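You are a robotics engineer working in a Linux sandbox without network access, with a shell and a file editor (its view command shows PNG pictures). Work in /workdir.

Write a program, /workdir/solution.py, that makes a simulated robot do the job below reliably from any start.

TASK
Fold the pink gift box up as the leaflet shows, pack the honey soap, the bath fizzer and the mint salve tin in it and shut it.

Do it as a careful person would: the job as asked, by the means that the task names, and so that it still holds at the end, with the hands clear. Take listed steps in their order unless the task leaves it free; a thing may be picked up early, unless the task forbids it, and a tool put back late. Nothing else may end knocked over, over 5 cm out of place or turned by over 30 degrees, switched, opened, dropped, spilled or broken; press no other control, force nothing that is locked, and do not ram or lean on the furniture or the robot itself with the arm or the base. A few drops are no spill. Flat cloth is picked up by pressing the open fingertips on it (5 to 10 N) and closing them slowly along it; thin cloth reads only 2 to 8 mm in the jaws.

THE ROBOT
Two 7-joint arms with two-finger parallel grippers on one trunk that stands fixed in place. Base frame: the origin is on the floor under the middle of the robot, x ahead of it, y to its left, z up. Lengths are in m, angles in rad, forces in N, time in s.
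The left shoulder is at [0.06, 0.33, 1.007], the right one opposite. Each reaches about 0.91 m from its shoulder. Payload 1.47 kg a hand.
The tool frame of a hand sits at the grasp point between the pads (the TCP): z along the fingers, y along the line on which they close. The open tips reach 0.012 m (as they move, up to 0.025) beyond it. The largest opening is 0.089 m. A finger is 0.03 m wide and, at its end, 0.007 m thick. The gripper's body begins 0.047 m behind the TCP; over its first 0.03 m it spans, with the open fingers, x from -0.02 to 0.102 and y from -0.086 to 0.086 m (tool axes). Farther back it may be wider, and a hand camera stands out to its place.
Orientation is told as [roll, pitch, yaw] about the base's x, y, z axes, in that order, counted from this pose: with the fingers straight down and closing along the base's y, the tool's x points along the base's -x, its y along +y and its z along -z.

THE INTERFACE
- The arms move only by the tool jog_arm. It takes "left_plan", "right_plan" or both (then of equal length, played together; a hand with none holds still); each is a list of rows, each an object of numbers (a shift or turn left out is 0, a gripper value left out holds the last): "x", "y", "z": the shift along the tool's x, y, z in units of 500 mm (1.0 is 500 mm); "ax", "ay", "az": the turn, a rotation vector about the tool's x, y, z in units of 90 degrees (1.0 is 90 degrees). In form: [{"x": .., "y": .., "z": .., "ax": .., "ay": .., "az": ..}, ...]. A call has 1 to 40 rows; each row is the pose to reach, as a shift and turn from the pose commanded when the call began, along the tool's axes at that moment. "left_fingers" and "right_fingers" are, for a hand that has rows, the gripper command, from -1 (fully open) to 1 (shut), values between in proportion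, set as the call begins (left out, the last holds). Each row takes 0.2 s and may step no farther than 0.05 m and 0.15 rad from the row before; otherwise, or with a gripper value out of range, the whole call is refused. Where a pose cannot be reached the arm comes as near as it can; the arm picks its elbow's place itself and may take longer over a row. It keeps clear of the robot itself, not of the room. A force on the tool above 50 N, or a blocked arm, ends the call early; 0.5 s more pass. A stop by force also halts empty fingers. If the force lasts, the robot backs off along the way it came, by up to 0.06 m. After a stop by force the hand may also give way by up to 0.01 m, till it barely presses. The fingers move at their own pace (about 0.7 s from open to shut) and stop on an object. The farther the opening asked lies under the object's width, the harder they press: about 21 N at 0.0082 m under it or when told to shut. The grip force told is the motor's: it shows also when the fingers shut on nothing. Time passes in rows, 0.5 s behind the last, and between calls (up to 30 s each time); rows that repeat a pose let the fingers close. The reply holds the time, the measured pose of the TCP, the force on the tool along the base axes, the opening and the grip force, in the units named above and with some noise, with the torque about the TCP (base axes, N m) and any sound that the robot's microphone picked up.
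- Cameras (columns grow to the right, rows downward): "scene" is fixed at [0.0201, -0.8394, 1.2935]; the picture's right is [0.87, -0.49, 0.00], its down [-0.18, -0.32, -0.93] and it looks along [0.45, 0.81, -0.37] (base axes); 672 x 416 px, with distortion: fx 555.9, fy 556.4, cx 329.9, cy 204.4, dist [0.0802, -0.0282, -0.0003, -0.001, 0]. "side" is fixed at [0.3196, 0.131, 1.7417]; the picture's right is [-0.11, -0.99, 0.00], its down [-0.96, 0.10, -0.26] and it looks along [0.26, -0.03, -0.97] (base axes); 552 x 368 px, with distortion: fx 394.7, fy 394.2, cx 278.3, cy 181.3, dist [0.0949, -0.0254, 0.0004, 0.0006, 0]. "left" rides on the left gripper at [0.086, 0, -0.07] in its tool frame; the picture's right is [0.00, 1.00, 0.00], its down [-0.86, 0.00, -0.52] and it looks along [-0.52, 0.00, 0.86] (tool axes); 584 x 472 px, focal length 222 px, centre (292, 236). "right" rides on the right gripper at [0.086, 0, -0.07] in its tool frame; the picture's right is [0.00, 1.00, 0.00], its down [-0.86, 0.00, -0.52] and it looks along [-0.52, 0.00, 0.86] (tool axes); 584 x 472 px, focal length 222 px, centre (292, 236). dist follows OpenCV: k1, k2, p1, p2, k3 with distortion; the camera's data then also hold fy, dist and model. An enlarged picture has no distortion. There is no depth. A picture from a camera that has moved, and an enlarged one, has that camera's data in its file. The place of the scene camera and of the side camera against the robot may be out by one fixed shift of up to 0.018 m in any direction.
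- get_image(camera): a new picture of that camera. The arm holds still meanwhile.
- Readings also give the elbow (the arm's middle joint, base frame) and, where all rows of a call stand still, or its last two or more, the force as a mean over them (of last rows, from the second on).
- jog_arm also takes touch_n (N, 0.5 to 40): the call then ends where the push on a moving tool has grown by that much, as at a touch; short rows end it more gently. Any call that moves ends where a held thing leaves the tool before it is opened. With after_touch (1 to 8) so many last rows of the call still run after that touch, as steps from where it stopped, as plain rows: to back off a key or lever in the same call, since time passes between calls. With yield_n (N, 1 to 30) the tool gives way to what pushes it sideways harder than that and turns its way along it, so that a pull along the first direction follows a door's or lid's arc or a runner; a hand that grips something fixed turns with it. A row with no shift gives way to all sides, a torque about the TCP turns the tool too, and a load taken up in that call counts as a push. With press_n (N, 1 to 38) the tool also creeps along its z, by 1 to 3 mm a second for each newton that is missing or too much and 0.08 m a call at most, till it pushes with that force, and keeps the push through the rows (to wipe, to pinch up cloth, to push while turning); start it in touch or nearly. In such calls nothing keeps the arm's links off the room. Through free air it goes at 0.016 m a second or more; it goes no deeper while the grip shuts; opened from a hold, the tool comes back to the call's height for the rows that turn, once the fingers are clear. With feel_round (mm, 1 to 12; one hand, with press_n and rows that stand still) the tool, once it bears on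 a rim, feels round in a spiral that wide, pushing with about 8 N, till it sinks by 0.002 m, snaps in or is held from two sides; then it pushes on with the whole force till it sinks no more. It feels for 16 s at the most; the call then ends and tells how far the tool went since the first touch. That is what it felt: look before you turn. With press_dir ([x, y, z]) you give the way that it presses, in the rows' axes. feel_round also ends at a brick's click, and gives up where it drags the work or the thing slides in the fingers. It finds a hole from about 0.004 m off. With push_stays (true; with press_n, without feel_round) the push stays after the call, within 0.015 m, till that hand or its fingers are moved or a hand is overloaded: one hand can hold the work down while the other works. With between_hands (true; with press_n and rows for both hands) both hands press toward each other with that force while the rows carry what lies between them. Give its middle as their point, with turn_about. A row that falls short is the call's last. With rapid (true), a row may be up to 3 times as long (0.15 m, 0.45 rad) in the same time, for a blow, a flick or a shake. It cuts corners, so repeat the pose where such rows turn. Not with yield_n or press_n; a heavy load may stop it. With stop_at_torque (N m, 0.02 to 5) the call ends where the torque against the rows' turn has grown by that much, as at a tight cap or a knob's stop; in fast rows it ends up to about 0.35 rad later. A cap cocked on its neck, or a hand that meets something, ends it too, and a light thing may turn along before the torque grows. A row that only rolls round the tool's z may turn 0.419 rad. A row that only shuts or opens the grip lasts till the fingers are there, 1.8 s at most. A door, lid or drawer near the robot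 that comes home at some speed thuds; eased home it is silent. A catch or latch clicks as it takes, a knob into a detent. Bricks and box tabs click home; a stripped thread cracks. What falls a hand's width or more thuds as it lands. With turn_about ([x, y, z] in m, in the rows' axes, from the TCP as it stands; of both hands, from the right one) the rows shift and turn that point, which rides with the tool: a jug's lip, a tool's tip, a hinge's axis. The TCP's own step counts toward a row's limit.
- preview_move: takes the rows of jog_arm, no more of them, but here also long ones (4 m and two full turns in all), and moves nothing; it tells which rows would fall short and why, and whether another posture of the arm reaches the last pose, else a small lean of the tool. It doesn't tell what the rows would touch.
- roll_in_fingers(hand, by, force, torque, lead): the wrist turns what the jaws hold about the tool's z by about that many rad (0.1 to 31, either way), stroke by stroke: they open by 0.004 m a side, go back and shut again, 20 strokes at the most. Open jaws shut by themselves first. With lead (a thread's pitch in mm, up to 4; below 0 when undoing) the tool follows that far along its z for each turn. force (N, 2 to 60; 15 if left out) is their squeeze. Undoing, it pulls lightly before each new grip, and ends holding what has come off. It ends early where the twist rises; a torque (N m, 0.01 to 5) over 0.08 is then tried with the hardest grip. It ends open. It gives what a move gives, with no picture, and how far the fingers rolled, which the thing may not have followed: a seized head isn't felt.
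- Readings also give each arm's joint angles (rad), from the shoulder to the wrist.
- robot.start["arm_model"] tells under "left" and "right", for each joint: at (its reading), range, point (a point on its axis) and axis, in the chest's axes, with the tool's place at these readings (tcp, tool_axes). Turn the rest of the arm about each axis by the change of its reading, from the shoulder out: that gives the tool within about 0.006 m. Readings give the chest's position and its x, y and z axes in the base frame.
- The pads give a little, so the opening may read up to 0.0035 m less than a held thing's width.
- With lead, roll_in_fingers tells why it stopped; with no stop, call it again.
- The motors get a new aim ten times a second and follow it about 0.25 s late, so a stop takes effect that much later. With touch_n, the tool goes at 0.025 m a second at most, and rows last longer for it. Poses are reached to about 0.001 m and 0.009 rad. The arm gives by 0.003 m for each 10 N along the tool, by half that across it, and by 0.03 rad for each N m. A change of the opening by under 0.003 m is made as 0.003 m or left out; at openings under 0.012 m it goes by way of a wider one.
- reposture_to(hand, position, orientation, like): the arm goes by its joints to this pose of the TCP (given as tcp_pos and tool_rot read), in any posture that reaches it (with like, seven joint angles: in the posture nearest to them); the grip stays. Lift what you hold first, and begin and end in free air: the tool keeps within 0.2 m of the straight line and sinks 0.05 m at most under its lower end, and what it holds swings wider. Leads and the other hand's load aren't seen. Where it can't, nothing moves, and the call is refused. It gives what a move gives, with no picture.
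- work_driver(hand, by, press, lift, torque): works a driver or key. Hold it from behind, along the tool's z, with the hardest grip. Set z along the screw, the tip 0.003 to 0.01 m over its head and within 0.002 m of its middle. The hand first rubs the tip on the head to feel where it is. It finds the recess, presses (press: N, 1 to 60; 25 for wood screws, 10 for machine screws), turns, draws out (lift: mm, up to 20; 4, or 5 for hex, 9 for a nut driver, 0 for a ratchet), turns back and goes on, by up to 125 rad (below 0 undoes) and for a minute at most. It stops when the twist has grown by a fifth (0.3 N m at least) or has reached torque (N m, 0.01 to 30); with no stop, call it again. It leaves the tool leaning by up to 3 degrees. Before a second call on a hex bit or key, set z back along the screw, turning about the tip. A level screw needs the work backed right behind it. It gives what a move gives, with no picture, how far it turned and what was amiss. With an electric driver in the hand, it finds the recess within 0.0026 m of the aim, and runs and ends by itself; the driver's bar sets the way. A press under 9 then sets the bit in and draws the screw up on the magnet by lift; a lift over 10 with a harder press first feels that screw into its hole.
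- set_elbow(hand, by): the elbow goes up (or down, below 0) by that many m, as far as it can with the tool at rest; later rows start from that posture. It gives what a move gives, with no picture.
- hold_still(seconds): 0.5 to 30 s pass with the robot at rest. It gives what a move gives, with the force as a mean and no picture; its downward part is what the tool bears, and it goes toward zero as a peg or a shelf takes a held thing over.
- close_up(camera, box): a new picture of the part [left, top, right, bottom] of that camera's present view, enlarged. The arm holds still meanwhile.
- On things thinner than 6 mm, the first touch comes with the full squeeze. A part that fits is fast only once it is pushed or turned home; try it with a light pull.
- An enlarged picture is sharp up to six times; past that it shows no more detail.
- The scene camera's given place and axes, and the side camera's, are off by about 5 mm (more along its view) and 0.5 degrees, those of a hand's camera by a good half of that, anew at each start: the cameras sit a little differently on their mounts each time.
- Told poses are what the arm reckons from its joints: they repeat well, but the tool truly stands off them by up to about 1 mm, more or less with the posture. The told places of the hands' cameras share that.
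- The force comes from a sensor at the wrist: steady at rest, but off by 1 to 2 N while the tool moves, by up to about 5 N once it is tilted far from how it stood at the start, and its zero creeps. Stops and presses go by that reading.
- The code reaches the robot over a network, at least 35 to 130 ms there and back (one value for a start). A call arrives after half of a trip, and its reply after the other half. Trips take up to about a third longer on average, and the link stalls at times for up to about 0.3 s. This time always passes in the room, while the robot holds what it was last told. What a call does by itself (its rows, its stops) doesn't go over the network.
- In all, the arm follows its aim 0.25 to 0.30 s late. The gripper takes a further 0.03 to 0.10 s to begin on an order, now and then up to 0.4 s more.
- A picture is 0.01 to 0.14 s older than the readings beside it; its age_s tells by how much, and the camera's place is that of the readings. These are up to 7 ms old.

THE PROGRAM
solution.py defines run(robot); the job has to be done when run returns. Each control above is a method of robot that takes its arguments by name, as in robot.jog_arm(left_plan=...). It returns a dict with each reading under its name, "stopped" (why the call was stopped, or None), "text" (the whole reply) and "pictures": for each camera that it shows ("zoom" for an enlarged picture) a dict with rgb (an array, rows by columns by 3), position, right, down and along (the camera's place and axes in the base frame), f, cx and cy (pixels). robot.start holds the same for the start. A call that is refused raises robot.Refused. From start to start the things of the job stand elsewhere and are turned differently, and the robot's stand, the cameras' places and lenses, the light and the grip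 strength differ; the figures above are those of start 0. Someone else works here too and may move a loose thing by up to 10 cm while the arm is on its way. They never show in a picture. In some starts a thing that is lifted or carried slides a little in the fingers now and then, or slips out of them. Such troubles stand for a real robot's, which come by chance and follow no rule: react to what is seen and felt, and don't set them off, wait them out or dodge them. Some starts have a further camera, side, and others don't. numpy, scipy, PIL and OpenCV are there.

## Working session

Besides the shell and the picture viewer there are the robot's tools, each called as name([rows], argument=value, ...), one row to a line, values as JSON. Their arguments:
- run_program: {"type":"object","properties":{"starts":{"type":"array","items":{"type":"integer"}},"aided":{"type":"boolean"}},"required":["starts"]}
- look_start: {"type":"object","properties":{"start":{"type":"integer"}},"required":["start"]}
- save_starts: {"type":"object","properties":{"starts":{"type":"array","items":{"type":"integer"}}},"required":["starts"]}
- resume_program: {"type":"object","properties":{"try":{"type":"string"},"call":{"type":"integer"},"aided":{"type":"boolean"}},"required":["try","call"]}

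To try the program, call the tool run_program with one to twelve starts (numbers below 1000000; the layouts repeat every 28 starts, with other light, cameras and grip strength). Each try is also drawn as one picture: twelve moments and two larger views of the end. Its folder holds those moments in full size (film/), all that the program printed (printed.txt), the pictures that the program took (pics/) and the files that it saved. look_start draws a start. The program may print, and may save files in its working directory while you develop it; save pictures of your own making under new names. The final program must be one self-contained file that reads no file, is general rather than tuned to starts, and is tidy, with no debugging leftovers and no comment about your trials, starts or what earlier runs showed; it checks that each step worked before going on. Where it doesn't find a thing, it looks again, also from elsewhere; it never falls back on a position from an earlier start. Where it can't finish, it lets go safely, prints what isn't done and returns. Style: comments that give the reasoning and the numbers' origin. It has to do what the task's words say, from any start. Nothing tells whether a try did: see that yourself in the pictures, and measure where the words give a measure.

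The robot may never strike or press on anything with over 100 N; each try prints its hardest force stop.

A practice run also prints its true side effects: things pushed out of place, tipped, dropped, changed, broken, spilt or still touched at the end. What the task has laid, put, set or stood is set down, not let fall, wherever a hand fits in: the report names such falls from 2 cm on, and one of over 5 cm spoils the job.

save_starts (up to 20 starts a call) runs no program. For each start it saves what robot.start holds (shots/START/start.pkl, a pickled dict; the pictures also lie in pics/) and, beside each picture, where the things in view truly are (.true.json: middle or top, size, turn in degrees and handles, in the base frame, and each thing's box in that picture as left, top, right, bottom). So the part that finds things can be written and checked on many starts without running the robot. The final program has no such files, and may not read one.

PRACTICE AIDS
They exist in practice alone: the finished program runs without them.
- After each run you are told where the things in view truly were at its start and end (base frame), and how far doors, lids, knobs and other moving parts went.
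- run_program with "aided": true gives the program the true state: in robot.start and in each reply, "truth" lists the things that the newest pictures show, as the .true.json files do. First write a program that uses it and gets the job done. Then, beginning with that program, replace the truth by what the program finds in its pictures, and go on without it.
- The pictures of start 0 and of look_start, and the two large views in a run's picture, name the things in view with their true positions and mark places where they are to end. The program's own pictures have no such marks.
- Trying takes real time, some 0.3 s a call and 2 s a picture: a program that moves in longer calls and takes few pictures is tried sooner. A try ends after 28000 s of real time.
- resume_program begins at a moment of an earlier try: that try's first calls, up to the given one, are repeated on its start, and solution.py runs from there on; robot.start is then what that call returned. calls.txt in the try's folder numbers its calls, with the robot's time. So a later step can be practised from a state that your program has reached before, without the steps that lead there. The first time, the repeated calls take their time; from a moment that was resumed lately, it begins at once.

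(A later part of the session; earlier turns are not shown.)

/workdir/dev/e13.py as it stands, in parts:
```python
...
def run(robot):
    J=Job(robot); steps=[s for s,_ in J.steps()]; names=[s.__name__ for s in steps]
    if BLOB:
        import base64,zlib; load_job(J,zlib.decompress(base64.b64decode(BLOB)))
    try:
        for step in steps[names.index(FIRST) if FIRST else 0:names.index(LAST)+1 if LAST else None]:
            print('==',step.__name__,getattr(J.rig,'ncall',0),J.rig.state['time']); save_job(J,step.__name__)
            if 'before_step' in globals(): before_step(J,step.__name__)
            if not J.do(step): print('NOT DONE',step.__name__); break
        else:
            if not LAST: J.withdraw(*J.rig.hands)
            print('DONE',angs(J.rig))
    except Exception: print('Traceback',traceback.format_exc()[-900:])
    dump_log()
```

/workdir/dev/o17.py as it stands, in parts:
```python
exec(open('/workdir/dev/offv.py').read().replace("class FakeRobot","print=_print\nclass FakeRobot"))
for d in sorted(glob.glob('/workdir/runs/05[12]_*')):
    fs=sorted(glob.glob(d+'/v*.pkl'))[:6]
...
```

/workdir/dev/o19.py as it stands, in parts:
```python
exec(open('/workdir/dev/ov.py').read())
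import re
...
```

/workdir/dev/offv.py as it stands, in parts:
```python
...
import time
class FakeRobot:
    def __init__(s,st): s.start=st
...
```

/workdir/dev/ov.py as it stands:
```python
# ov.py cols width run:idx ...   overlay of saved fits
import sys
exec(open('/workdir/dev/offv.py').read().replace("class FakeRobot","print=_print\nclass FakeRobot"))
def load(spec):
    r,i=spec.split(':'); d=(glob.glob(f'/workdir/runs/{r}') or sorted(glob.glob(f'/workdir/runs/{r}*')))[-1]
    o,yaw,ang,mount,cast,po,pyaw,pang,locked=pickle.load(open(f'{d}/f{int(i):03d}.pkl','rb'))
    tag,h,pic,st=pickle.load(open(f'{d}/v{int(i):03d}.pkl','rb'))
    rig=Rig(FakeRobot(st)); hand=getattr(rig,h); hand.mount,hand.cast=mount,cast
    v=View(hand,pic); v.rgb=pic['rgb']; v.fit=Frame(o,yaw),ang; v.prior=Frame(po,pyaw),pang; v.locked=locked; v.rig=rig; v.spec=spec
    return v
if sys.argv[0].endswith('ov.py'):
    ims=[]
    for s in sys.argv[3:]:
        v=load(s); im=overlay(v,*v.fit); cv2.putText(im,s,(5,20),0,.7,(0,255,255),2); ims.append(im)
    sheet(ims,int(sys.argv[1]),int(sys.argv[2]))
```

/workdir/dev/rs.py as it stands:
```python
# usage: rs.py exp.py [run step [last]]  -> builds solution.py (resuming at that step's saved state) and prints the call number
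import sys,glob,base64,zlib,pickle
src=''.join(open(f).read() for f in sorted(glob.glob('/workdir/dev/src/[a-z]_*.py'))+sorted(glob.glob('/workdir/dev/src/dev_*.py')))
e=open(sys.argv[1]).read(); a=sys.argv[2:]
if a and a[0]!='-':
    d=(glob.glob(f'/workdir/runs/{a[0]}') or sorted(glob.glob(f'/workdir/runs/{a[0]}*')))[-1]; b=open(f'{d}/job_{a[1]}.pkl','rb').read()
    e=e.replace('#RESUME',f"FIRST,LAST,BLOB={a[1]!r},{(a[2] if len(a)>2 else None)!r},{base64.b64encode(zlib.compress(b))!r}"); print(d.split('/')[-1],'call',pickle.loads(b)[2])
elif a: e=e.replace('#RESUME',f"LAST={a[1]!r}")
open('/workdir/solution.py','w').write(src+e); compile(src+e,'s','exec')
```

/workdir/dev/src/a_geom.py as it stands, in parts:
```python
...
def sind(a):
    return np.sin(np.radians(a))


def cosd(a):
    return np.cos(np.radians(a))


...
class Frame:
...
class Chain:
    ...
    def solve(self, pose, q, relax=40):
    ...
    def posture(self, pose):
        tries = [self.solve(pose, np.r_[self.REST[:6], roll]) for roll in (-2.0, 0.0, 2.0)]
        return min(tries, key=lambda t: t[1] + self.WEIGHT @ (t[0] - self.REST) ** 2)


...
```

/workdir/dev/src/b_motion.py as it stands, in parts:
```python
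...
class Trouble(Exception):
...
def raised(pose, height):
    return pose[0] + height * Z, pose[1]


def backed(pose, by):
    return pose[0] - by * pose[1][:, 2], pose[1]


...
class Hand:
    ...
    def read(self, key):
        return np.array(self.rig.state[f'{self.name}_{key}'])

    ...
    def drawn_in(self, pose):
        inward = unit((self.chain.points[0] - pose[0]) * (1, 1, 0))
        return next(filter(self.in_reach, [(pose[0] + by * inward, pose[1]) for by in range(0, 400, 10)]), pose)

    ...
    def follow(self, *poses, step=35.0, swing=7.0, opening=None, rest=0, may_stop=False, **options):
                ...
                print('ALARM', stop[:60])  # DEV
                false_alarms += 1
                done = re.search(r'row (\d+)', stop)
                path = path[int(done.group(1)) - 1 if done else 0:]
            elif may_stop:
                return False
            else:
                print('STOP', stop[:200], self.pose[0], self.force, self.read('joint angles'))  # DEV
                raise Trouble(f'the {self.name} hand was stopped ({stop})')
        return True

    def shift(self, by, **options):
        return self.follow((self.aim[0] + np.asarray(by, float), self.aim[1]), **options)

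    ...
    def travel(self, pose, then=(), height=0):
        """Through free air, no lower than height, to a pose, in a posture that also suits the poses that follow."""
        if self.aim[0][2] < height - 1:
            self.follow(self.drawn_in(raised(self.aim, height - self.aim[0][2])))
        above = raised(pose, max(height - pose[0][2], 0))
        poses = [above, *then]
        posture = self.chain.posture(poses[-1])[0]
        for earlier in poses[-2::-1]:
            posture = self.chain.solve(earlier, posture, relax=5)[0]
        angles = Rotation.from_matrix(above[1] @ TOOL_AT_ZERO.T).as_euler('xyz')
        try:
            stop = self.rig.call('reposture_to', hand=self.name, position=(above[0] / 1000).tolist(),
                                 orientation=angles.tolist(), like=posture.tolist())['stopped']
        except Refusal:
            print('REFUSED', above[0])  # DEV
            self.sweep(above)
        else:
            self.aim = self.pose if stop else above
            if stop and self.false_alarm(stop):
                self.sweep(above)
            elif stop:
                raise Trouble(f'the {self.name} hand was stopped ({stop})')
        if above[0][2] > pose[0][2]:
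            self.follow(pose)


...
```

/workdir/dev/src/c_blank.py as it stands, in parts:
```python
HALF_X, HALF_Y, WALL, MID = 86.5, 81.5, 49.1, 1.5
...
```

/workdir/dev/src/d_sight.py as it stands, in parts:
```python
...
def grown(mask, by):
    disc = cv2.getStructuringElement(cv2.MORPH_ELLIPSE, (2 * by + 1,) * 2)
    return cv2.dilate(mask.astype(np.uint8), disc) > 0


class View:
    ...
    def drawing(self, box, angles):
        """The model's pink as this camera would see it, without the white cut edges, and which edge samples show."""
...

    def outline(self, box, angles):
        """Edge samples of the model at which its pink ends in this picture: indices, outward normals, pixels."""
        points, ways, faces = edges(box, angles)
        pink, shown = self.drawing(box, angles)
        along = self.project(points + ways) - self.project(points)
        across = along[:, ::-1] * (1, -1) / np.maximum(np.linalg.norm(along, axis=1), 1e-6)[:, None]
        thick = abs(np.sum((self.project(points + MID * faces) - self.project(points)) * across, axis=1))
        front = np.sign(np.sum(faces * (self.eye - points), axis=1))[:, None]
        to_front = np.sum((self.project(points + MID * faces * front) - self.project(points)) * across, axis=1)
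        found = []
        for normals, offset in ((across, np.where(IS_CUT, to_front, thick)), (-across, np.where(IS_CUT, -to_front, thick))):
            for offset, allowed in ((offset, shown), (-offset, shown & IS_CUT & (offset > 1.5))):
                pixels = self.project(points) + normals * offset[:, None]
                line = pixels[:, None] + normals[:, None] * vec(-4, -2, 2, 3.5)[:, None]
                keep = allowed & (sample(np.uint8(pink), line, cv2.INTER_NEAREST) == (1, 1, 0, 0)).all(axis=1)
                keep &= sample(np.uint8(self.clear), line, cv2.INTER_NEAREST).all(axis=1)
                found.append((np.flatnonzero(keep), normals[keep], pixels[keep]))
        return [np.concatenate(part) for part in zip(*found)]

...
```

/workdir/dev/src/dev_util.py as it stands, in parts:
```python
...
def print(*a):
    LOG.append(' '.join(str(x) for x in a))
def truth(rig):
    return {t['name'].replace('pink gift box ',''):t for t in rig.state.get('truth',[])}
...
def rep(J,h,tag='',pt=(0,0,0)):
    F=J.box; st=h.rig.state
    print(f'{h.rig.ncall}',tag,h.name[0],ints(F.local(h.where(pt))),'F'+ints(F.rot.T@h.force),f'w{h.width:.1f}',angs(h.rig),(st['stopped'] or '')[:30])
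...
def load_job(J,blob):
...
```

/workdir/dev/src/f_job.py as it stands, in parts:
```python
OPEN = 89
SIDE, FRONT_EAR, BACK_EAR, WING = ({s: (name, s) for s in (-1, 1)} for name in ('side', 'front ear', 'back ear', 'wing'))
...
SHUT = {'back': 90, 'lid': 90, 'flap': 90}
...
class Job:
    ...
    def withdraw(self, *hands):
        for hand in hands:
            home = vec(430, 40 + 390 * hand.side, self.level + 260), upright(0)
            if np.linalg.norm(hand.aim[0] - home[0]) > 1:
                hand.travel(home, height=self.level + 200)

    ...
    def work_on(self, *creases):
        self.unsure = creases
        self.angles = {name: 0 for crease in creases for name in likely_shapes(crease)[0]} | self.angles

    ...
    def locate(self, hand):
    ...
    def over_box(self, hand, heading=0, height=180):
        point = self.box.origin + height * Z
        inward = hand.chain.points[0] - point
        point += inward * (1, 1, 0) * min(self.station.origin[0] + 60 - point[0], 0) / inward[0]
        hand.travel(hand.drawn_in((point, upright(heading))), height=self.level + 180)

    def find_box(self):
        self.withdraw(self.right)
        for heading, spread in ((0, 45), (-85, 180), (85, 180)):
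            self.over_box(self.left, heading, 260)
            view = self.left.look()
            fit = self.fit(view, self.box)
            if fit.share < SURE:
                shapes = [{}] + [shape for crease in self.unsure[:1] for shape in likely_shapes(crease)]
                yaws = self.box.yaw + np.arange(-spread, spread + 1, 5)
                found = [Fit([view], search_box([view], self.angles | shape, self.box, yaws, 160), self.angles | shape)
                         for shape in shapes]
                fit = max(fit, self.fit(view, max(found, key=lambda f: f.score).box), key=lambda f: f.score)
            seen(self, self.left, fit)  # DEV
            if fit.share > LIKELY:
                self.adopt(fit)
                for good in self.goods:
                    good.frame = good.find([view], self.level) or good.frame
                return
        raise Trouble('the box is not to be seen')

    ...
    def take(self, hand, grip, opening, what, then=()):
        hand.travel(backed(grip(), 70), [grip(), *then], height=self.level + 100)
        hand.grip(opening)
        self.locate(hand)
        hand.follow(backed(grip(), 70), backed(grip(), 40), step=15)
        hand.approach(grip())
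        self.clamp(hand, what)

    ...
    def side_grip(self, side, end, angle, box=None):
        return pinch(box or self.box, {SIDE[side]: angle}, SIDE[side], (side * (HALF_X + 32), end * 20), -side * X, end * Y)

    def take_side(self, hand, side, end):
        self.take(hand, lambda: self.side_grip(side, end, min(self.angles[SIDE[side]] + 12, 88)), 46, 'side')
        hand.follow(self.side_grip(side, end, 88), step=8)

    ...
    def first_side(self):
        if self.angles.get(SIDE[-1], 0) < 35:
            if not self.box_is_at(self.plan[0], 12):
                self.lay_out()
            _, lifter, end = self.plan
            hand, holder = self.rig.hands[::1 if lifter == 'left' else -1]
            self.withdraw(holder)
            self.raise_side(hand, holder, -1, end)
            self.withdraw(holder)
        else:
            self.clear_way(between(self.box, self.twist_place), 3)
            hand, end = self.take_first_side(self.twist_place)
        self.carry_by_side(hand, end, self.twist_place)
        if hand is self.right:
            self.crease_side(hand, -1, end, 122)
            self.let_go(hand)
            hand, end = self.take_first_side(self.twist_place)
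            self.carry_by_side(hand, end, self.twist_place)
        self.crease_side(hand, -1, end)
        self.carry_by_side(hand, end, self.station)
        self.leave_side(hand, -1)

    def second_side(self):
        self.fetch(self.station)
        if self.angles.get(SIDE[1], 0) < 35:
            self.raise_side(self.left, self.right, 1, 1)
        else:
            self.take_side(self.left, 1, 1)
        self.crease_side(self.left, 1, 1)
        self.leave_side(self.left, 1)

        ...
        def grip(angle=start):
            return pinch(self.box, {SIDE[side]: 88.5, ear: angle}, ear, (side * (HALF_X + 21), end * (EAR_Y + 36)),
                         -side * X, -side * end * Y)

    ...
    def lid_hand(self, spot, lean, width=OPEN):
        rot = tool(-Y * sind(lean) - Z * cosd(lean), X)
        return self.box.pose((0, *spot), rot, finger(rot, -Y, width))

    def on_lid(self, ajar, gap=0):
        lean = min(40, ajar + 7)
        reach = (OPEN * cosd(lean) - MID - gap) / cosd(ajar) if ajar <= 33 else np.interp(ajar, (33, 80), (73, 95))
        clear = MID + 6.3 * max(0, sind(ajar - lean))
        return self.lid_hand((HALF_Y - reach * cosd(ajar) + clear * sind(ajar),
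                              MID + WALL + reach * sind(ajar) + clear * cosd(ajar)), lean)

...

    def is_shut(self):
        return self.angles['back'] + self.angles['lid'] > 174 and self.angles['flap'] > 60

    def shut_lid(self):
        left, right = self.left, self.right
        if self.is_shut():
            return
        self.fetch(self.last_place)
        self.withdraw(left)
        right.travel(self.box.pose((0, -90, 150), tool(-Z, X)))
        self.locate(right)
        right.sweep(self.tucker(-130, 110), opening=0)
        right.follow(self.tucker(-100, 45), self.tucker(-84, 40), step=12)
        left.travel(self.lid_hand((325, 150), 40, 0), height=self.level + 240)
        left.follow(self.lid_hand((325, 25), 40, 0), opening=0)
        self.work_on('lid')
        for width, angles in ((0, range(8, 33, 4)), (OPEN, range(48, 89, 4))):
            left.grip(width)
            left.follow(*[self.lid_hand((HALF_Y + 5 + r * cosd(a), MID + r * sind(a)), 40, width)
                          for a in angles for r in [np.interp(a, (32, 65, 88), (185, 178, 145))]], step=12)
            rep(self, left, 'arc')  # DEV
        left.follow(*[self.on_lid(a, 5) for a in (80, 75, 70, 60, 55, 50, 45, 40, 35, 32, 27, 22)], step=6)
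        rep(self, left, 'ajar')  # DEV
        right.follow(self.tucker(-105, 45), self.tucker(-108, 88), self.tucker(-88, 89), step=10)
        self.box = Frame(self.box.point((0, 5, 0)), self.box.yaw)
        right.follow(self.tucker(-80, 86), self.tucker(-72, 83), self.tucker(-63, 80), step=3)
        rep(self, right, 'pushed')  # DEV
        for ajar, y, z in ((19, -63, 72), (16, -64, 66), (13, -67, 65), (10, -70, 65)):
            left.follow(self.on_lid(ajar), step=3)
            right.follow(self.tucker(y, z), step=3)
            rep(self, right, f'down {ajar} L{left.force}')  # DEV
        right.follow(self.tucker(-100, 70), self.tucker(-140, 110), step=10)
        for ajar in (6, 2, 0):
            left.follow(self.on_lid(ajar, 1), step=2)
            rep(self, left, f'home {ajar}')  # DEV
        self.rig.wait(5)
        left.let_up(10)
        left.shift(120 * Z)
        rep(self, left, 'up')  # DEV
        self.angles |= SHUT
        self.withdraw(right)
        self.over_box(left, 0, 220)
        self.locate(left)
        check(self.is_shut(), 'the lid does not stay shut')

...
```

```bash
cd /workdir && cat > dev/o20.py <<'E'
exec(open('/workdir/dev/offv.py').read().replace("class FakeRobot","print=_print\nclass FakeRobot"))
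d='/workdir/runs/056_start31/'
tag,h,pic,st=pickle.load(open(d+'v021.pkl','rb'))
J=Job(FakeRobot(st)); load_job(J,open(d+'job_first_side.pkl','rb').read())
print('actual',st['left_joint angles'], J.left.chain.low,J.left.chain.high)
for X0 in (515,542):
  J.box=Frame((X0,154,740),3); c=J.left.chain
  for a in (47,62,75,88,120,149):
    g=J.side_grip(-1,1,a); q,m=c.posture(g); q88=c.posture(J.side_grip(-1,1,88))[0]
    q2=c.solve(g,q88,relax=5)[0]
    print(X0,a,q,round(m),'backed',c.solve(backed(g,70),q,relax=5)[0],'via88',c.solve(backed(g,70),q2,relax=5)[0])
E
python3 dev/o20.py; grep -n "^13[0-9]" runs/056_start31/calls.txt | cut -c1-250
```

```text
actual [1.223, -0.389, -0.775, 2.798, -1.346, 0.506, -3.06] [-3.1 -2.  -3.1 -0.1 -3.1 -1.7 -3.1] [3.1 2.1 3.1 3.2 3.1 3.1 3.1]
515 47 [ 1.   0.4 -0.   2.9  1.  -0.8  1.7] 0 backed [ 1.2  0.1  0.1  2.9  1.5 -0.7  1.4] via88 [ 0.9 -0.4 -0.2  3.  -1.7  0.5  3. ]
515 62 [ 0.4 -0.   0.   2.7 -1.6  0.2 -2.7] 0 backed [ 1.  -0.4 -0.5  2.9 -1.2  0.5 -3. ] via88 [ 0.3 -0.4  0.2  2.9 -0.8  0.3  2.9]
515 75 [ 0.4 -0.   0.   2.7 -0.5  0.2  2.5] 0 backed [ 0.4 -0.3  0.1  2.7 -0.2  0.5  2.3] via88 [ 0.4 -0.3  0.1  2.7 -0.2  0.5  2.3]
515 88 [ 0.4  0.1  0.   2.5 -0.   0.5  2.1] 0 backed [ 0.4 -0.1  0.   2.5 -0.   0.7  2.1] via88 [ 0.4 -0.1  0.   2.5 -0.   0.7  2.1]
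515 120 [0.3 0.5 0.  1.9 0.2 1.2 1.8] 0 backed [ 0.3  0.5 -0.   1.7  0.2  1.4  1.8] via88 [ 0.3  0.5 -0.   1.7  0.2  1.4  1.8]
515 149 [0.2 1.1 0.  1.1 0.2 1.9 1.8] 0 backed [0.1 1.4 0.3 0.5 0.1 2.3 2. ] via88 [0.1 1.4 0.3 0.5 0.1 2.3 2. ]
542 47 [ 0.9  0.4 -0.   2.8  0.9 -0.8  1.7] 0 backed [ 1.1  0.1  0.1  2.9  1.3 -0.7  1.4] via88 [ 0.9 -0.3 -0.4  2.9 -1.8  0.5  3. ]
542 62 [ 0.3  0.1 -0.   2.6 -1.6  0.2 -2.8] 0 backed [ 1.  -0.3 -0.5  2.8 -1.2  0.4 -3. ] via88 [ 0.3 -0.3  0.1  2.8 -0.9  0.3  2.9]
542 75 [ 0.4  0.1 -0.   2.6 -0.5  0.2  2.5] 0 backed [ 0.4 -0.2  0.1  2.7 -0.3  0.5  2.3] via88 [ 0.4 -0.2  0.1  2.7 -0.3  0.5  2.3]
542 88 [ 0.4  0.1 -0.   2.4 -0.   0.5  2. ] 0 backed [ 0.4 -0.   0.   2.4 -0.   0.7  2. ] via88 [ 0.4 -0.   0.   2.4 -0.   0.7  2. ]
542 120 [0.3 0.6 0.  1.8 0.2 1.3 1.8] 0 backed [ 0.3  0.6 -0.   1.6  0.2  1.5  1.8] via88 [ 0.3  0.6 -0.   1.6  0.2  1.5  1.8]
542 149 [0.2 1.2 0.  0.9 0.2 2.1 1.8] 0 backed [0.1 1.4 0.3 0.5 0.1 2.3 1.9] via88 [0.1 1.4 0.3 0.5 0.1 2.3 1.9]
130:130 222.6 s get_image
131:131 224.8 s reposture_to
132:132 228.8 s reposture_to
133:133 230.4 s jog_arm
134:134 230.5 s get_image
135:135 232.5 s jog_arm
136:136 234.7 s jog_arm
137:137 236.3 s jog_arm
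138:138 238.3 s jog_arm
139:139 239.3 s jog_arm
```

```bash
cd /workdir && python3 - <<'E'
p='dev/src/b_motion.py'; s=open(p).read()
s=s.replace("""                raise Trouble(f'the {self.name} hand was stopped ({stop})')
        return True
""","""                raise (Trouble if reply['stopped'] else Refusal)(f'the {self.name} hand was stopped ({stop})')
        return True
""")
s=s.replace("""            self.follow(self.drawn_in(raised(self.aim, height - self.aim[0][2])))
""","""            with suppress(Refusal):
                self.follow(self.drawn_in(raised(self.aim, height - self.aim[0][2])))
""")
open(p,'w').write(s)
p='dev/src/f_job.py'; s=open(p).read()
s=s.replace("""        self.take(hand, lambda: self.side_grip(side, end, min(self.angles[SIDE[side]] + 12, 88)), 46, 'side')
""","""        angle = np.clip(self.angles[SIDE[side]] + 12, 76, 88)
        self.take(hand, lambda: self.side_grip(side, end, angle), 46 if angle > 76 else 62, 'side')
""")
s=s.replace("self.angles.get(SIDE[-1], 0) < 35","self.angles.get(SIDE[-1], 0) < 48").replace("self.angles.get(SIDE[1], 0) < 35","self.angles.get(SIDE[1], 0) < 48")
open(p,'w').write(s)
E
python3 dev/rs.py dev/e13.py 056 first_side
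```

```text
056_start31 call 81
```

resume_program(try="056_start31", call=81, aided=true)

```text
start 31: the program ran to its end; ended at 1480 s after 688 calls; force stops 0; side effects: none; picture: runs/057_start31/film.png
truly, at the start (base frame, m): pink gift box middle [0.568, 0.19, 0.741], turned 51.0 degrees; honey soap middle [0.633, -0.13, 0.75], turned 81.0 degrees; pink gift box inside top [0.566, 0.192, 0.743], turned 51.0 degrees; bath fizzer middle [0.541, -0.274, 0.75], turned -53.0 degrees; mint salve tin middle [0.548, -0.064, 0.749], turned -116.0 degrees; pink gift box left back ear middle [0.416, 0.172, 0.741], turned to 0.0 degrees (shut 90.0, open 0.0); pink gift box left lid wing middle [0.341, 0.246, 0.741], turned to 0.0 degrees (shut 90.0, open 0.0); pink gift box back wall middle [0.486, 0.258, 0.741], turned to -0.0 degrees (shut 90.0, open 0.0); pink gift box lid middle [0.408, 0.322, 0.741], turned to -0.0 degrees (shut 90.0, open 0.0); pink gift box left side middle [0.497, 0.104, 0.741], turned to 0.0 degrees (shut 90.0, open 0.0); pink gift box left front ear middle [0.58, 0.036, 0.741], turned to -0.0 degrees (shut 90.0, open 0.0); pink gift box right back ear middle [0.556, 0.343, 0.741], turned to 0.0 degrees (shut 90.0, open 0.0); pink gift box lid flap middle [0.333, 0.383, 0.741], turned to -0.0 degrees (shut 90.0, open 0.0); pink gift box right lid wing middle [0.469, 0.402, 0.741], turned to 0.0 degrees (shut 90.0, open 0.0); pink gift box right side middle [0.638, 0.276, 0.741], turned to -0.0 degrees (shut 90.0, open 0.0); pink gift box front wall middle [0.65, 0.123, 0.741], turned to -0.0 degrees (shut 90.0, open 0.0)
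truly, at the end (base frame, m): pink gift box middle [0.516, 0.095, 0.741], turned 0.0 degrees; honey soap middle [0.48, 0.091, 0.753], turned 90.0 degrees; pink gift box inside top [0.516, 0.097, 0.743], turned 0.0 degrees; bath fizzer middle [0.552, 0.069, 0.753], turned 7.0 degrees; mint salve tin middle [0.551, 0.127, 0.753], turned -42.0 degrees; pink gift box lid middle [0.516, 0.189, 0.855], turned to 51.6 degrees (shut 90.0, open 0.0); pink gift box left lid wing middle [0.433, 0.17, 0.853], turned to 87.6 degrees (shut 90.0, open 0.0); pink gift box lid flap middle [0.516, 0.151, 0.934], turned to 60.8 degrees (shut 90.0, open 0.0); pink gift box right lid wing middle [0.599, 0.169, 0.853], turned to 87.8 degrees (shut 90.0, open 0.0); pink gift box left back ear middle [0.456, 0.175, 0.766], turned to 86.5 degrees (shut 90.0, open 0.0); pink gift box back wall middle [0.516, 0.192, 0.761], turned to 52.3 degrees (shut 90.0, open 0.0); pink gift box right back ear middle [0.575, 0.175, 0.766], turned to 86.8 degrees (shut 90.0, open 0.0); pink gift box left side middle [0.429, 0.096, 0.766], turned to 89.0 degrees (shut 90.0, open 0.0); pink gift box wall top middle [0.516, 0.017, 0.791], turned to 85.7 degrees (shut 90.0, open 0.0); pink gift box left front ear middle [0.458, 0.017, 0.767], turned to 89.6 degrees (shut 90.0, open 0.0); pink gift box front wall middle [0.515, 0.014, 0.766], turned to 89.4 degrees (shut 90.0, open 0.0)
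truly, parts that move: pink gift box left back ear turns from 90 (shut) to 0 (open) degrees: 0 at the start, -27.7 to 145.2 on the way, 86.5 at the end; pink gift box left lid wing turns from 90 (shut) to 0 (open) degrees: 0 at the start, 0 to 147.2 on the way, 87.6 at the end; pink gift box back wall turns from 90 (shut) to 0 (open) degrees: -0 at the start, -1.9 to 90.5 on the way, 52.3 at the end; pink gift box lid turns from 90 (shut) to 0 (open) degrees: -0 at the start, -2.8 to 85.7 on the way, 51.6 at the end; pink gift box left side turns from 90 (shut) to 0 (open) degrees: 0 at the start, 0 to 147.5 on the way, 89 at the end; pink gift box left front ear turns from 90 (shut) to 0 (open) degrees: -0 at the start, -27.3 to 146.3 on the way, 89.6 at the end; pink gift box right back ear turns from 90 (shut) to 0 (open) degrees: 0 at the start, -24.8 to 144.1 on the way, 86.8 at the end; pink gift box lid flap turns from 90 (shut) to 0 (open) degrees: -0 at the start, -2 to 121.5 on the way, 60.8 at the end
TROUBLE lid_parts  
TROUBLE lid_parts  
DONE RBE=87 BW=52 LID=52
```

```bash
cd /workdir; grep -n "^==\|INJECT\|Trouble\|REFUSED\|STOP" runs/057_start31/log.txt | cut -c1-130; sed -n '/== shut_lid/,$p' runs/057_start31/log.txt | cut -c1-200
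```

```text
1:== first_side 81 137.3
11:INJECT ('first_side', 1) LS=51 box=541,153,742,2,0
12:Trouble: injected slip. Letting go.
22:== second_side 147 268.2
30:INJECT ('second_side', 1) RS=82 box=486,104,753,1,7
31:Trouble: injected slip. Letting go.
44:== front_ears 223 415.8
48:INJECT ('front_ears', 1) RS=82 RFE=75 BW=1 box=520,101,743,0,1
49:Trouble: injected slip. Letting go.
63:== front_wall 282 543.2
73:INJECT roll 
74:Trouble: injected stop. Letting go.
91:== back_ears 395 750.1
101:INJECT ('back_ears', 2) LBE=20 box=523,111,742,-2,0
102:Trouble: injected slip. Letting go.
117:== back_wall 464 886.8
123:INJECT back wall BW=26 LID=-1 box=514,97,763,0,15
125:Trouble: injected slip. Letting go.
137:== lid_parts 515 995.9
139:INJECT ('lid_parts', 1) RW=34 box=515,100,742,0,0
140:Trouble: injected slip. Letting go.
156:INJECT ('lid_parts', 4) LID=-2 box=515,101,742,0,0
157:Trouble: injected slip. Letting go.
173:INJECT ('lid_parts', 7) FL=37
174:Trouble: injected slip. Letting go.
187:== pack 678 1326.8
216:== shut_lid 735 1419.5
== shut_lid 735 1419.5
737 see60 r 133 0.87 err -0.3,-1.5,-0.0 WT~90(86) IW~90(93)
744 arc l 0,259,118 F0,-0,-1 w0.0 LID=-0 
746 arc l -0,134,127 F0,0,-0 w88.8 LBE=89 BW=84 LID=7 box=516,100,742,0,0 
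747 ajar l -1,56,69 F0,0,0 w88.8 RBE=90 LBE=90 BW=90 LID=67 box=516,97,741,0,0 
749 pushed r -0,-131,89 F-1,-1,-0 w0.0  
751 down 19 L[ 0.2 -0.3  0.7] r 0,-131,81 F-1,-1,-0 w0.0 LID=68 box=516,96,741,0,0 
753 down 16 L[-0.6 -0.3  0.7] r -0,-131,75 F-2,-1,-0 w0.0 LID=71 
755 down 13 L[-0.3  0.3  0.6] r -0,-131,74 F-1,-1,-0 w0.0 LID=75 box=516,95,741,0,0 
757 down 10 L[-0.4 -0.5  0.7] r -0,-131,74 F-1,-1,-0 w0.0 LID=78 
759 home 6 l 0,43,63 F-1,0,2 w88.8 LID=82 FL=62 
760 home 2 l 1,41,62 F-1,-0,4 w89.6 LID=84 FL=48 
761 home 0 l 1,40,62 F-1,-1,6 w89.6 LID=86 FL=40 
764 up l -0,41,192 F-0,-0,-0 w88.8 LBE=87 BW=59 LID=57 FL=60 
768 see61 l 212 0.90 err -0.5,-1.2,-0.2 LID~87(52) FL~90(61) WT~90(86) IW~90(93)
DONE RBE=87 BW=52 LID=52
```

```bash
cd /workdir && ls runs/053_start25/f0*.pkl | tail -1; ls runs/053_start9/f0*.pkl | tail -1; python3 dev/ov.py 2 700 057_start31:61 053_start25:$(ls runs/053_start25/f0*.pkl | tail -1 | grep -o '[0-9]*.pkl' | tr -d '.pkl')
```

```text
runs/053_start25/f052.pkl
runs/053_start9/f051.pkl
```

View /workdir/dev/t.png

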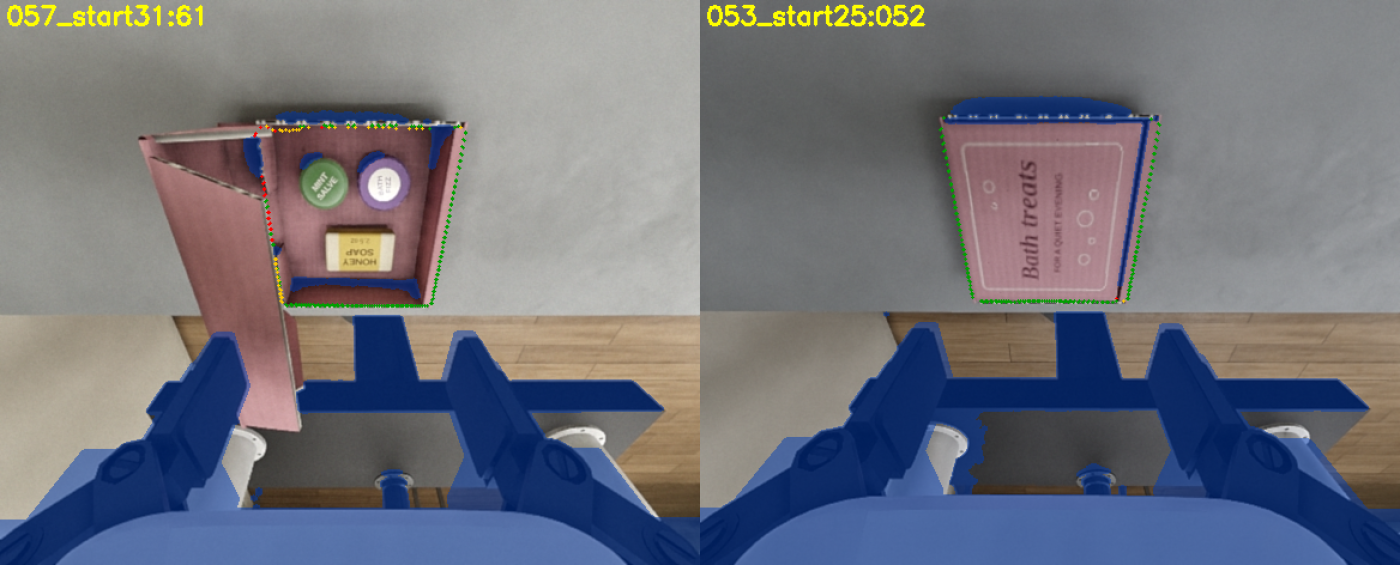

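```bash
cd /workdir && python3 - <<'E'
p='dev/src/d_sight.py'; s=open(p).read()
s=s.replace('''    def outline(self, box, angles):
''','''    def mismatch(self, box, angles):
        drawn = self.drawing(box, angles)[0]
        pink = (self.pink > 0.11) & self.clear
        patches = cv2.connectedComponents(np.uint8(drawn | pink))[1]
        stray = np.isin(patches, patches[drawn]) & ~grown(drawn, 5)
        bare = ~grown(~drawn | pink | ~self.clear, 2)
        return (stray.sum() + bare.sum()) / max(drawn.sum(), 1)

    def outline(self, box, angles):
''')
open(p,'w').write(s)
E
cat > dev/o21.py <<'E'
exec(open('/workdir/dev/ov.py').read())
for d in sorted(glob.glob('/workdir/runs/05[1-7]_*')):
    if 'DONE' not in open(d+'/log.txt').read().replace('NOT DONE',''): continue
    i=int(sorted(glob.glob(d+'/f0*.pkl'))[-1][-7:-4]); v=load(f"{d.split('/')[-1]}:{i}"); box,ang=v.fit; T=truth(v.rig)
    print(v.spec,f"{v.mismatch(box,ang|SHUT):.3f}",round(ang['back']+ang['lid']),round(ang['flap']),[round(v.mismatch(box,ang|SHUT|{'lid':a}),3) for a in (85,80)],end=' | ')
E
python3 dev/o21.py | sed 's/np.float64//g'
```

```text
051_start13:53 0.000 177 90 [(0.001), (0.004)] | 051_start6:58 0.000 178 90 [(0.001), (0.005)] | 052_start10:50 0.001 179 90 [(0.002), (0.014)] | 052_start11:55 0.000 179 90 [(0.001), (0.012)] | 052_start2:51 0.001 178 90 [(0.002), (0.011)] | 052_start22:47 0.001 177 90 [(0.001), (0.013)] | 052_start26:51 0.001 178 90 [(0.001), (0.006)] | 052_start3:53 0.001 179 90 [(0.002), (0.013)] | 052_start4:50 0.000 178 90 [(0.001), (0.012)] | 052_start5:50 0.000 179 90 [(0.001), (0.013)] | 052_start7:52 0.000 178 90 [(0.001), (0.012)] | 053_start14:50 0.001 178 90 [(0.002), (0.006)] | 053_start15:48 0.001 178 90 [(0.002), (0.006)] | 053_start16:49 0.001 179 90 [(0.002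), (0.013)] | 053_start17:52 0.001 177 90 [(0.001), (0.01)] | 053_start18:49 0.000 177 90 [(0.0), (0.004)] | 053_start19:48 0.001 178 90 [(0.001), (0.012)] | 053_start20:51 0.001 179 90 [(0.002), (0.014)] | 053_start21:52 0.001 177 90 [(0.002), (0.006)] | 053_start23:50 0.001 178 90 [(0.001), (0.01)] | 053_start24:52 0.000 176 90 [(0.0), (0.004)] | 053_start25:52 0.001 179 90 [(0.002), (0.013)] | 053_start9:51 0.001 178 90 [(0.001), (0.006)] | 055_start27:72 0.000 178 90 [(0.001), (0.012)] | 057_start31:61 0.894 179 90 [(0.882), (0.878)] | 
```

```bash
cd /workdir && python3 - <<'E'
p='dev/src/f_job.py'; s=open(p).read()
s=s.replace("""        return self.angles['back'] + self.angles['lid'] > 174 and self.angles['flap'] > 60
""","""        self.withdraw(self.right)
        self.over_box(self.left, 0, 240)
        view = self.locate(self.left)
        print('mismatch', view.mismatch(self.box, self.angles | SHUT), self.angles['back'] + self.angles['lid'])  # DEV
        return self.angles['back'] + self.angles['lid'] > 174 and view.mismatch(self.box, self.angles | SHUT) < 0.02
""")
s=s.replace("        if self.is_shut():\n            return\n","        if 'lid' in self.unsure and self.is_shut():\n            return\n")
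s=s.replace("""        left.shift(120 * Z)
        rep(self, left, 'up')  # DEV
        self.angles |= SHUT
        self.withdraw(right)
        self.over_box(left, 0, 220)
        self.locate(left)
""","""        left.shift(165 * Z)
        rep(self, left, 'up')  # DEV
        self.angles |= SHUT
""")
open(p,'w').write(s)
E
cp -r dev/src dev/bak/src_058; python3 dev/rs.py dev/e13.py 057 shut_lid
```

```text
057_start31 call 735
```

resume_program(try="057_start31", call=735, aided=true)

```text
start 31: the program ran to its end; ended at 1972 s after 300 calls; force stops 0; side effects: none; picture: runs/058_start31/film.png
truly, at the start (base frame, m): pink gift box middle [0.568, 0.19, 0.741], turned 51.0 degrees; honey soap middle [0.633, -0.13, 0.75], turned 81.0 degrees; pink gift box inside top [0.566, 0.192, 0.743], turned 51.0 degrees; bath fizzer middle [0.541, -0.274, 0.75], turned -53.0 degrees; mint salve tin middle [0.548, -0.064, 0.749], turned -116.0 degrees; pink gift box left back ear middle [0.416, 0.172, 0.741], turned to 0.0 degrees (shut 90.0, open 0.0); pink gift box left lid wing middle [0.341, 0.246, 0.741], turned to 0.0 degrees (shut 90.0, open 0.0); pink gift box back wall middle [0.486, 0.258, 0.741], turned to -0.0 degrees (shut 90.0, open 0.0); pink gift box lid middle [0.408, 0.322, 0.741], turned to -0.0 degrees (shut 90.0, open 0.0); pink gift box left side middle [0.497, 0.104, 0.741], turned to 0.0 degrees (shut 90.0, open 0.0); pink gift box left front ear middle [0.58, 0.036, 0.741], turned to -0.0 degrees (shut 90.0, open 0.0); pink gift box right back ear middle [0.556, 0.343, 0.741], turned to 0.0 degrees (shut 90.0, open 0.0); pink gift box lid flap middle [0.333, 0.383, 0.741], turned to -0.0 degrees (shut 90.0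, open 0.0); pink gift box right lid wing middle [0.469, 0.402, 0.741], turned to 0.0 degrees (shut 90.0, open 0.0); pink gift box right side middle [0.638, 0.276, 0.741], turned to -0.0 degrees (shut 90.0, open 0.0); pink gift box front wall middle [0.65, 0.123, 0.741], turned to -0.0 degrees (shut 90.0, open 0.0)
truly, at the end (base frame, m): pink gift box middle [0.512, 0.006, 0.741], turned 1.0 degrees; honey soap middle [0.478, 0.023, 0.753], turned 91.0 degrees; pink gift box inside top [0.512, 0.008, 0.743], turned 1.0 degrees; bath fizzer middle [0.552, -0.007, 0.753], turned 9.0 degrees; mint salve tin middle [0.553, 0.042, 0.752], turned -34.0 degrees; pink gift box wall top middle [0.514, -0.072, 0.791], turned to 87.1 degrees (shut 90.0, open 0.0); pink gift box left front ear middle [0.456, -0.073, 0.766], turned to 89.6 degrees (shut 90.0, open 0.0); pink gift box lid middle [0.511, 0.1, 0.855], turned to 51.7 degrees (shut 90.0, open 0.0); pink gift box front wall middle [0.514, -0.075, 0.766], turned to 89.4 degrees (shut 90.0, open 0.0); pink gift box inner wall middle [0.514, -0.068, 0.767], turned to 92.0 degrees (shut 90.0, open 0.0); pink gift box left lid wing middle [0.427, 0.079, 0.853], turned to 84.4 degrees (shut 90.0, open 0.0); pink gift box lid flap middle [0.511, 0.062, 0.935], turned to 57.9 degrees (shut 90.0, open 0.0); pink gift box right front ear middle [0.572, -0.071, 0.767], turned to 89.6 degrees (shut 90.0, open 0.0); pink gift box right lid wing middle [0.595, 0.082, 0.853], turned to 83.5 degrees (shut 90.0, open 0.0); pink gift box back wall middle [0.511, 0.103, 0.761], turned to 52.1 degrees (shut 90.0, open 0.0); pink gift box left back ear middle [0.451, 0.085, 0.766], turned to 86.5 degrees (shut 90.0, open 0.0)
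truly, parts that move: pink gift box left back ear turns from 90 (shut) to 0 (open) degrees: 0 at the start, -27.7 to 145.2 on the way, 86.5 at the end; pink gift box left lid wing turns from 90 (shut) to 0 (open) degrees: 0 at the start, 0 to 147.2 on the way, 84.4 at the end; pink gift box back wall turns from 90 (shut) to 0 (open) degrees: -0 at the start, -1.9 to 90.5 on the way, 52.1 at the end; pink gift box lid turns from 90 (shut) to 0 (open) degrees: -0 at the start, -2.8 to 85.5 on the way, 51.7 at the end; pink gift box left side turns from 90 (shut) to 0 (open) degrees: 0 at the start, 0 to 147.5 on the way, 89.1 at the end; pink gift box left front ear turns from 90 (shut) to 0 (open) degrees: -0 at the start, -27.3 to 146.3 on the way, 89.6 at the end; pink gift box right back ear turns from 90 (shut) to 0 (open) degrees: 0 at the start, -24.8 to 144.1 on the way, 86.4 at the end; pink gift box lid flap turns from 90 (shut) to 0 (open) degrees: -0 at the start, -2 to 121.5 on the way, 57.9 at the end
TROUBLE shut_lid  RBE=86 LBE=86 BW=52
TROUBLE shut_lid  RBE=86 LBE=86 BW=52
NOT DONE shut_lid
```

```bash
cd /workdir; cut -c1-150 runs/058_start31/log.txt | head -60
```

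```text
== shut_lid 735 1419.5
737 see1 r 134 0.88 err -0.2,-1.4,-0.0 WT~90(86) IW~90(93)
744 arc l 1,258,117 F0,-0,-0 w0.0 RS=90 LS=89 RFE=90 LFE=90 FW=89 WT=86 IW=93 FL=71 RW=88 LW=88 box=516,100,741,0,0 
746 arc l -0,133,126 F0,0,-0 w88.8 LBE=89 BW=84 LID=7 
747 ajar l -0,56,69 F1,-0,1 w88.8 RBE=90 LBE=90 BW=90 LID=66 box=516,96,741,0,0 
749 pushed r 0,-131,89 F-2,-0,-0 w0.0  
751 down 19 L[0.1 0.  0.4] r 0,-131,80 F-1,-1,-1 w0.0 LID=68 
753 down 16 L[-0.2  0.2  0.4] r 0,-131,74 F-1,-1,-1 w0.0 LID=72 
755 down 13 L[-0.1  0.2  0.3] r -0,-131,74 F-2,-1,-0 w0.0 LID=75 box=516,95,741,0,0 
757 down 10 L[-0.5 -0.5  0.5] r -0,-131,73 F-1,-1,-1 w0.0 LID=78 
759 home 6 l -0,44,63 F-1,-0,2 w88.8 LID=82 FL=62 
760 home 2 l 0,42,62 F-2,-0,4 w89.1 LID=85 FL=46 
761 home 0 l 0,40,62 F-0,-1,6 w89.6 FL=42 
764 up l -0,41,236 F-0,-0,0 w88.8 LID=51 FL=58 
768 see2 l 188 0.83 err -0.4,-1.4,-0.3 FL~70(58) WT~90(86) IW~90(93)
mismatch 0.8605354486861676 101.75948168033763
Trouble: the lid does not stay shut. Letting go.
TROUBLE shut_lid  RBE=87 LBE=86
774 see3 l 207 0.95 err -0.1,-1.8,-0.4 FL~70(58) WT~90(86) IW~90(93)
777 see4 l 276 0.92 err 0.0,-1.2,-0.2 WT~90(86) IW~90(93)
mismatch 0.8979905730587944 102.0384637511945
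780 see5 r 129 0.91 err -0.1,-2.0,-0.2 WT~90(86) IW~90(93)
787 arc l -0,259,118 F0,-0,-1 w0.0 BW=51 
789 arc l -0,133,127 F0,0,-1 w88.8 BW=52 LID=52 
790 ajar l 11,65,93 F-2,16,36 w83.7 RBE=109 LBE=111 FW=90 BW=68 LID=59 RW=85 LW=86 box=518,87,741,-1,0 
792 pushed r 0,-87,89 F-2,-1,-0 w0.0 RBE=89 LBE=89 FW=89 BW=70 LID=58 RW=84 LW=85 box=513,27,741,0,0 
794 down 19 L[0.6 0.6 1.4] r -0,-87,80 F-2,-0,-0 w0.0 RBE=88 box=513,24,741,0,0 
796 down 16 L[0.7 1.  2.7] r -0,-88,75 F-1,-1,-0 w0.0  
798 down 13 L[-0.5  1.9  4.6] r -0,-91,73 F-2,-1,-1 w0.0  
800 down 10 L[0.1 0.6 0.7] r -0,-93,73 F-2,-1,-0 w0.0  box=513,9,741,0,0 
802 home 6 l 1,44,65 F-1,1,4 w89.6  box=513,8,741,0,0 
803 home 2 l 2,43,64 F-0,2,6 w89.1  
804 home 0 l -0,41,59 F-1,1,2 w89.6  box=512,-2,741,0,0 
807 up l -1,41,236 F0,-0,-0 w88.8 LID=52 box=512,-3,741,0,0 
811 see6 l 53 0.24 err 3.5,103.6,0.6 BW~88(52) LID~85(52) FL~20(58) LW~88(85) RW~88(84) WT~90(86) IW~90(93)
Trouble: the box is not where it was. Letting go.
TROUBLE shut_lid  RBE=86 LBE=86 BW=52
817 see7 l 188 0.95 err 0.9,-0.6,-0.2 FL~70(58) LW~88(85) RW~88(84) WT~90(86) IW~90(93)
820 see8 l 199 0.86 err 0.0,-1.5,0.1 LID~92(52) FL~90(58) LW~88(85) RW~88(84) WT~90(86) IW~90(93)
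mismatch 0.8222911145557278 178.3941197761819
824 see9 r 98 0.96 err 0.2,-2.4,-0.1 FL~70(58) LW~88(85) RW~88(84) WT~90(86) IW~90(93)
827 pinch r -0,-78,45 F-1,-1,-0 w9.7  box=512,-5,742,0,0 
828 carried r -0,-78,45 F-1,-1,-0 w9.7 BW=51 box=515,101,742,0,0 
830 free r 0,-79,135 F-1,-1,-0 w24.3  box=515,101,741,0,0 
831 see10 r 99 0.85 err 0.2,-1.9,-0.2 FL~70(58) LW~88(85) RW~88(84) WT~90(86) IW~90(93)
835 see11 r 120 0.86 err 0.3,-2.0,-0.2 FL~70(58) LW~88(85) RW~88(84) WT~90(86) IW~90(93)
842 arc l -0,258,118 F0,-0,-0 w0.0  
844 arc l -0,133,127 F0,-0,-0 w88.8 BW=52 
845 ajar l 11,67,91 F-1,18,33 w83.7 RBE=102 LBE=108 FW=90 BW=66 LID=60 box=518,89,741,-1,0 
847 pushed r -0,-87,89 F-2,-1,-1 w0.0 RBE=93 LBE=95 FW=89 LID=58 box=514,29,741,0,0 
849 down 19 L[0.1 0.1 0.4] r -0,-87,81 F-2,-1,-1 w0.0 RBE=92 LBE=94 box=513,25,741,0,0 
851 down 16 L[0.7 0.8 1.9] r -0,-88,75 F-2,-0,-0 w0.0  box=513,20,741,0,0 
853 down 13 L[-0.5  0.4  0.9] r -0,-91,74 F-2,-1,-0 w0.0 RBE=91 LBE=92 box=512,14,741,0,0 
855 down 10 L[-0.3  0.6  0.2] r -0,-94,74 F-2,-1,-1 w0.0 RBE=88 LBE=89 box=512,9,741,0,0 
857 home 6 l 1,43,66 F-0,1,4 w89.6  
858 home 2 l 2,43,64 F-0,2,5 w89.1  box=512,8,741,0,0 
859 home 0 l 2,42,62 F0,3,6 w88.8  
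862 up l -1,42,238 F-0,-1,-0 w88.8 LID=52 box=511,3,741,1,0 
866 see12 l 17 0.00 err 2.3,102.2,-0.5 BW~90(52) LID~90(52) FL~90(58) LW~88(84) RW~88(84) WT~90(86) IW~90(93)
Trouble: the box is not where it was. Letting go.
```

```bash
cd /workdir && python3 - <<'E'
p='dev/src/f_job.py'; s=open(p).read()
old=s[s.index("        left.travel(self.lid_hand((325, 150), 40, 0), height=self.level + 240)\n"):s.index("        rep(self, left, 'ajar')  # DEV\n")]
s=s.replace(old,"""        left.travel(self.lid_hand((325, 150), 40, 0), height=self.level + 240)
        if self.angles['lid'] > 20:
            self.right_back_wall(left)
        else:
            self.swing_lid(left)
        left.follow(*[self.on_lid(a, 5) for a in (32, 27, 22)], step=6)
""")
s=s.replace("""    def is_shut(self):
""","""    def swing_lid(self, hand):
        hand.follow(self.lid_hand((325, 25), 40, 0), opening=0)
        self.work_on('lid')
        for width, angles in ((0, range(8, 33, 4)), (OPEN, range(48, 89, 4))):
            hand.grip(width)
            hand.follow(*[self.lid_hand((HALF_Y + 5 + r * cosd(a), MID + r * sind(a)), 40, width)
                          for a in angles for r in [np.interp(a, (32, 65, 88), (185, 178, 145))]], step=12)
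            rep(self, hand, 'arc')  # DEV
        hand.follow(*[self.on_lid(a, 5) for a in (80, 75, 70, 60, 55, 50, 45, 40, 35)], step=6)

    def right_back_wall(self, hand):
        hand.follow(self.lid_hand((150, 63), 50, 30), opening=30, step=20)
        hand.follow(self.lid_hand((66, 63), 50, 30), step=5)
        rep(self, hand, 'wall')  # DEV
        for width, lean, height in ((45, 47, 39), (60, 44, 38), (75, 42, 37), (OPEN, 40, 36)):
            tip = 86 - width * cosd(lean), height + width * sind(lean)
            hand.follow(self.lid_hand(tip, lean, width), opening=width, step=4)
            rep(self, hand, 'spread')  # DEV

    def is_shut(self):
""")
open(p,'w').write(s)
E
cp -r dev/src dev/bak/src_059; python3 dev/rs.py dev/e13.py 057 shut_lid
```

```text
057_start31 call 735
```

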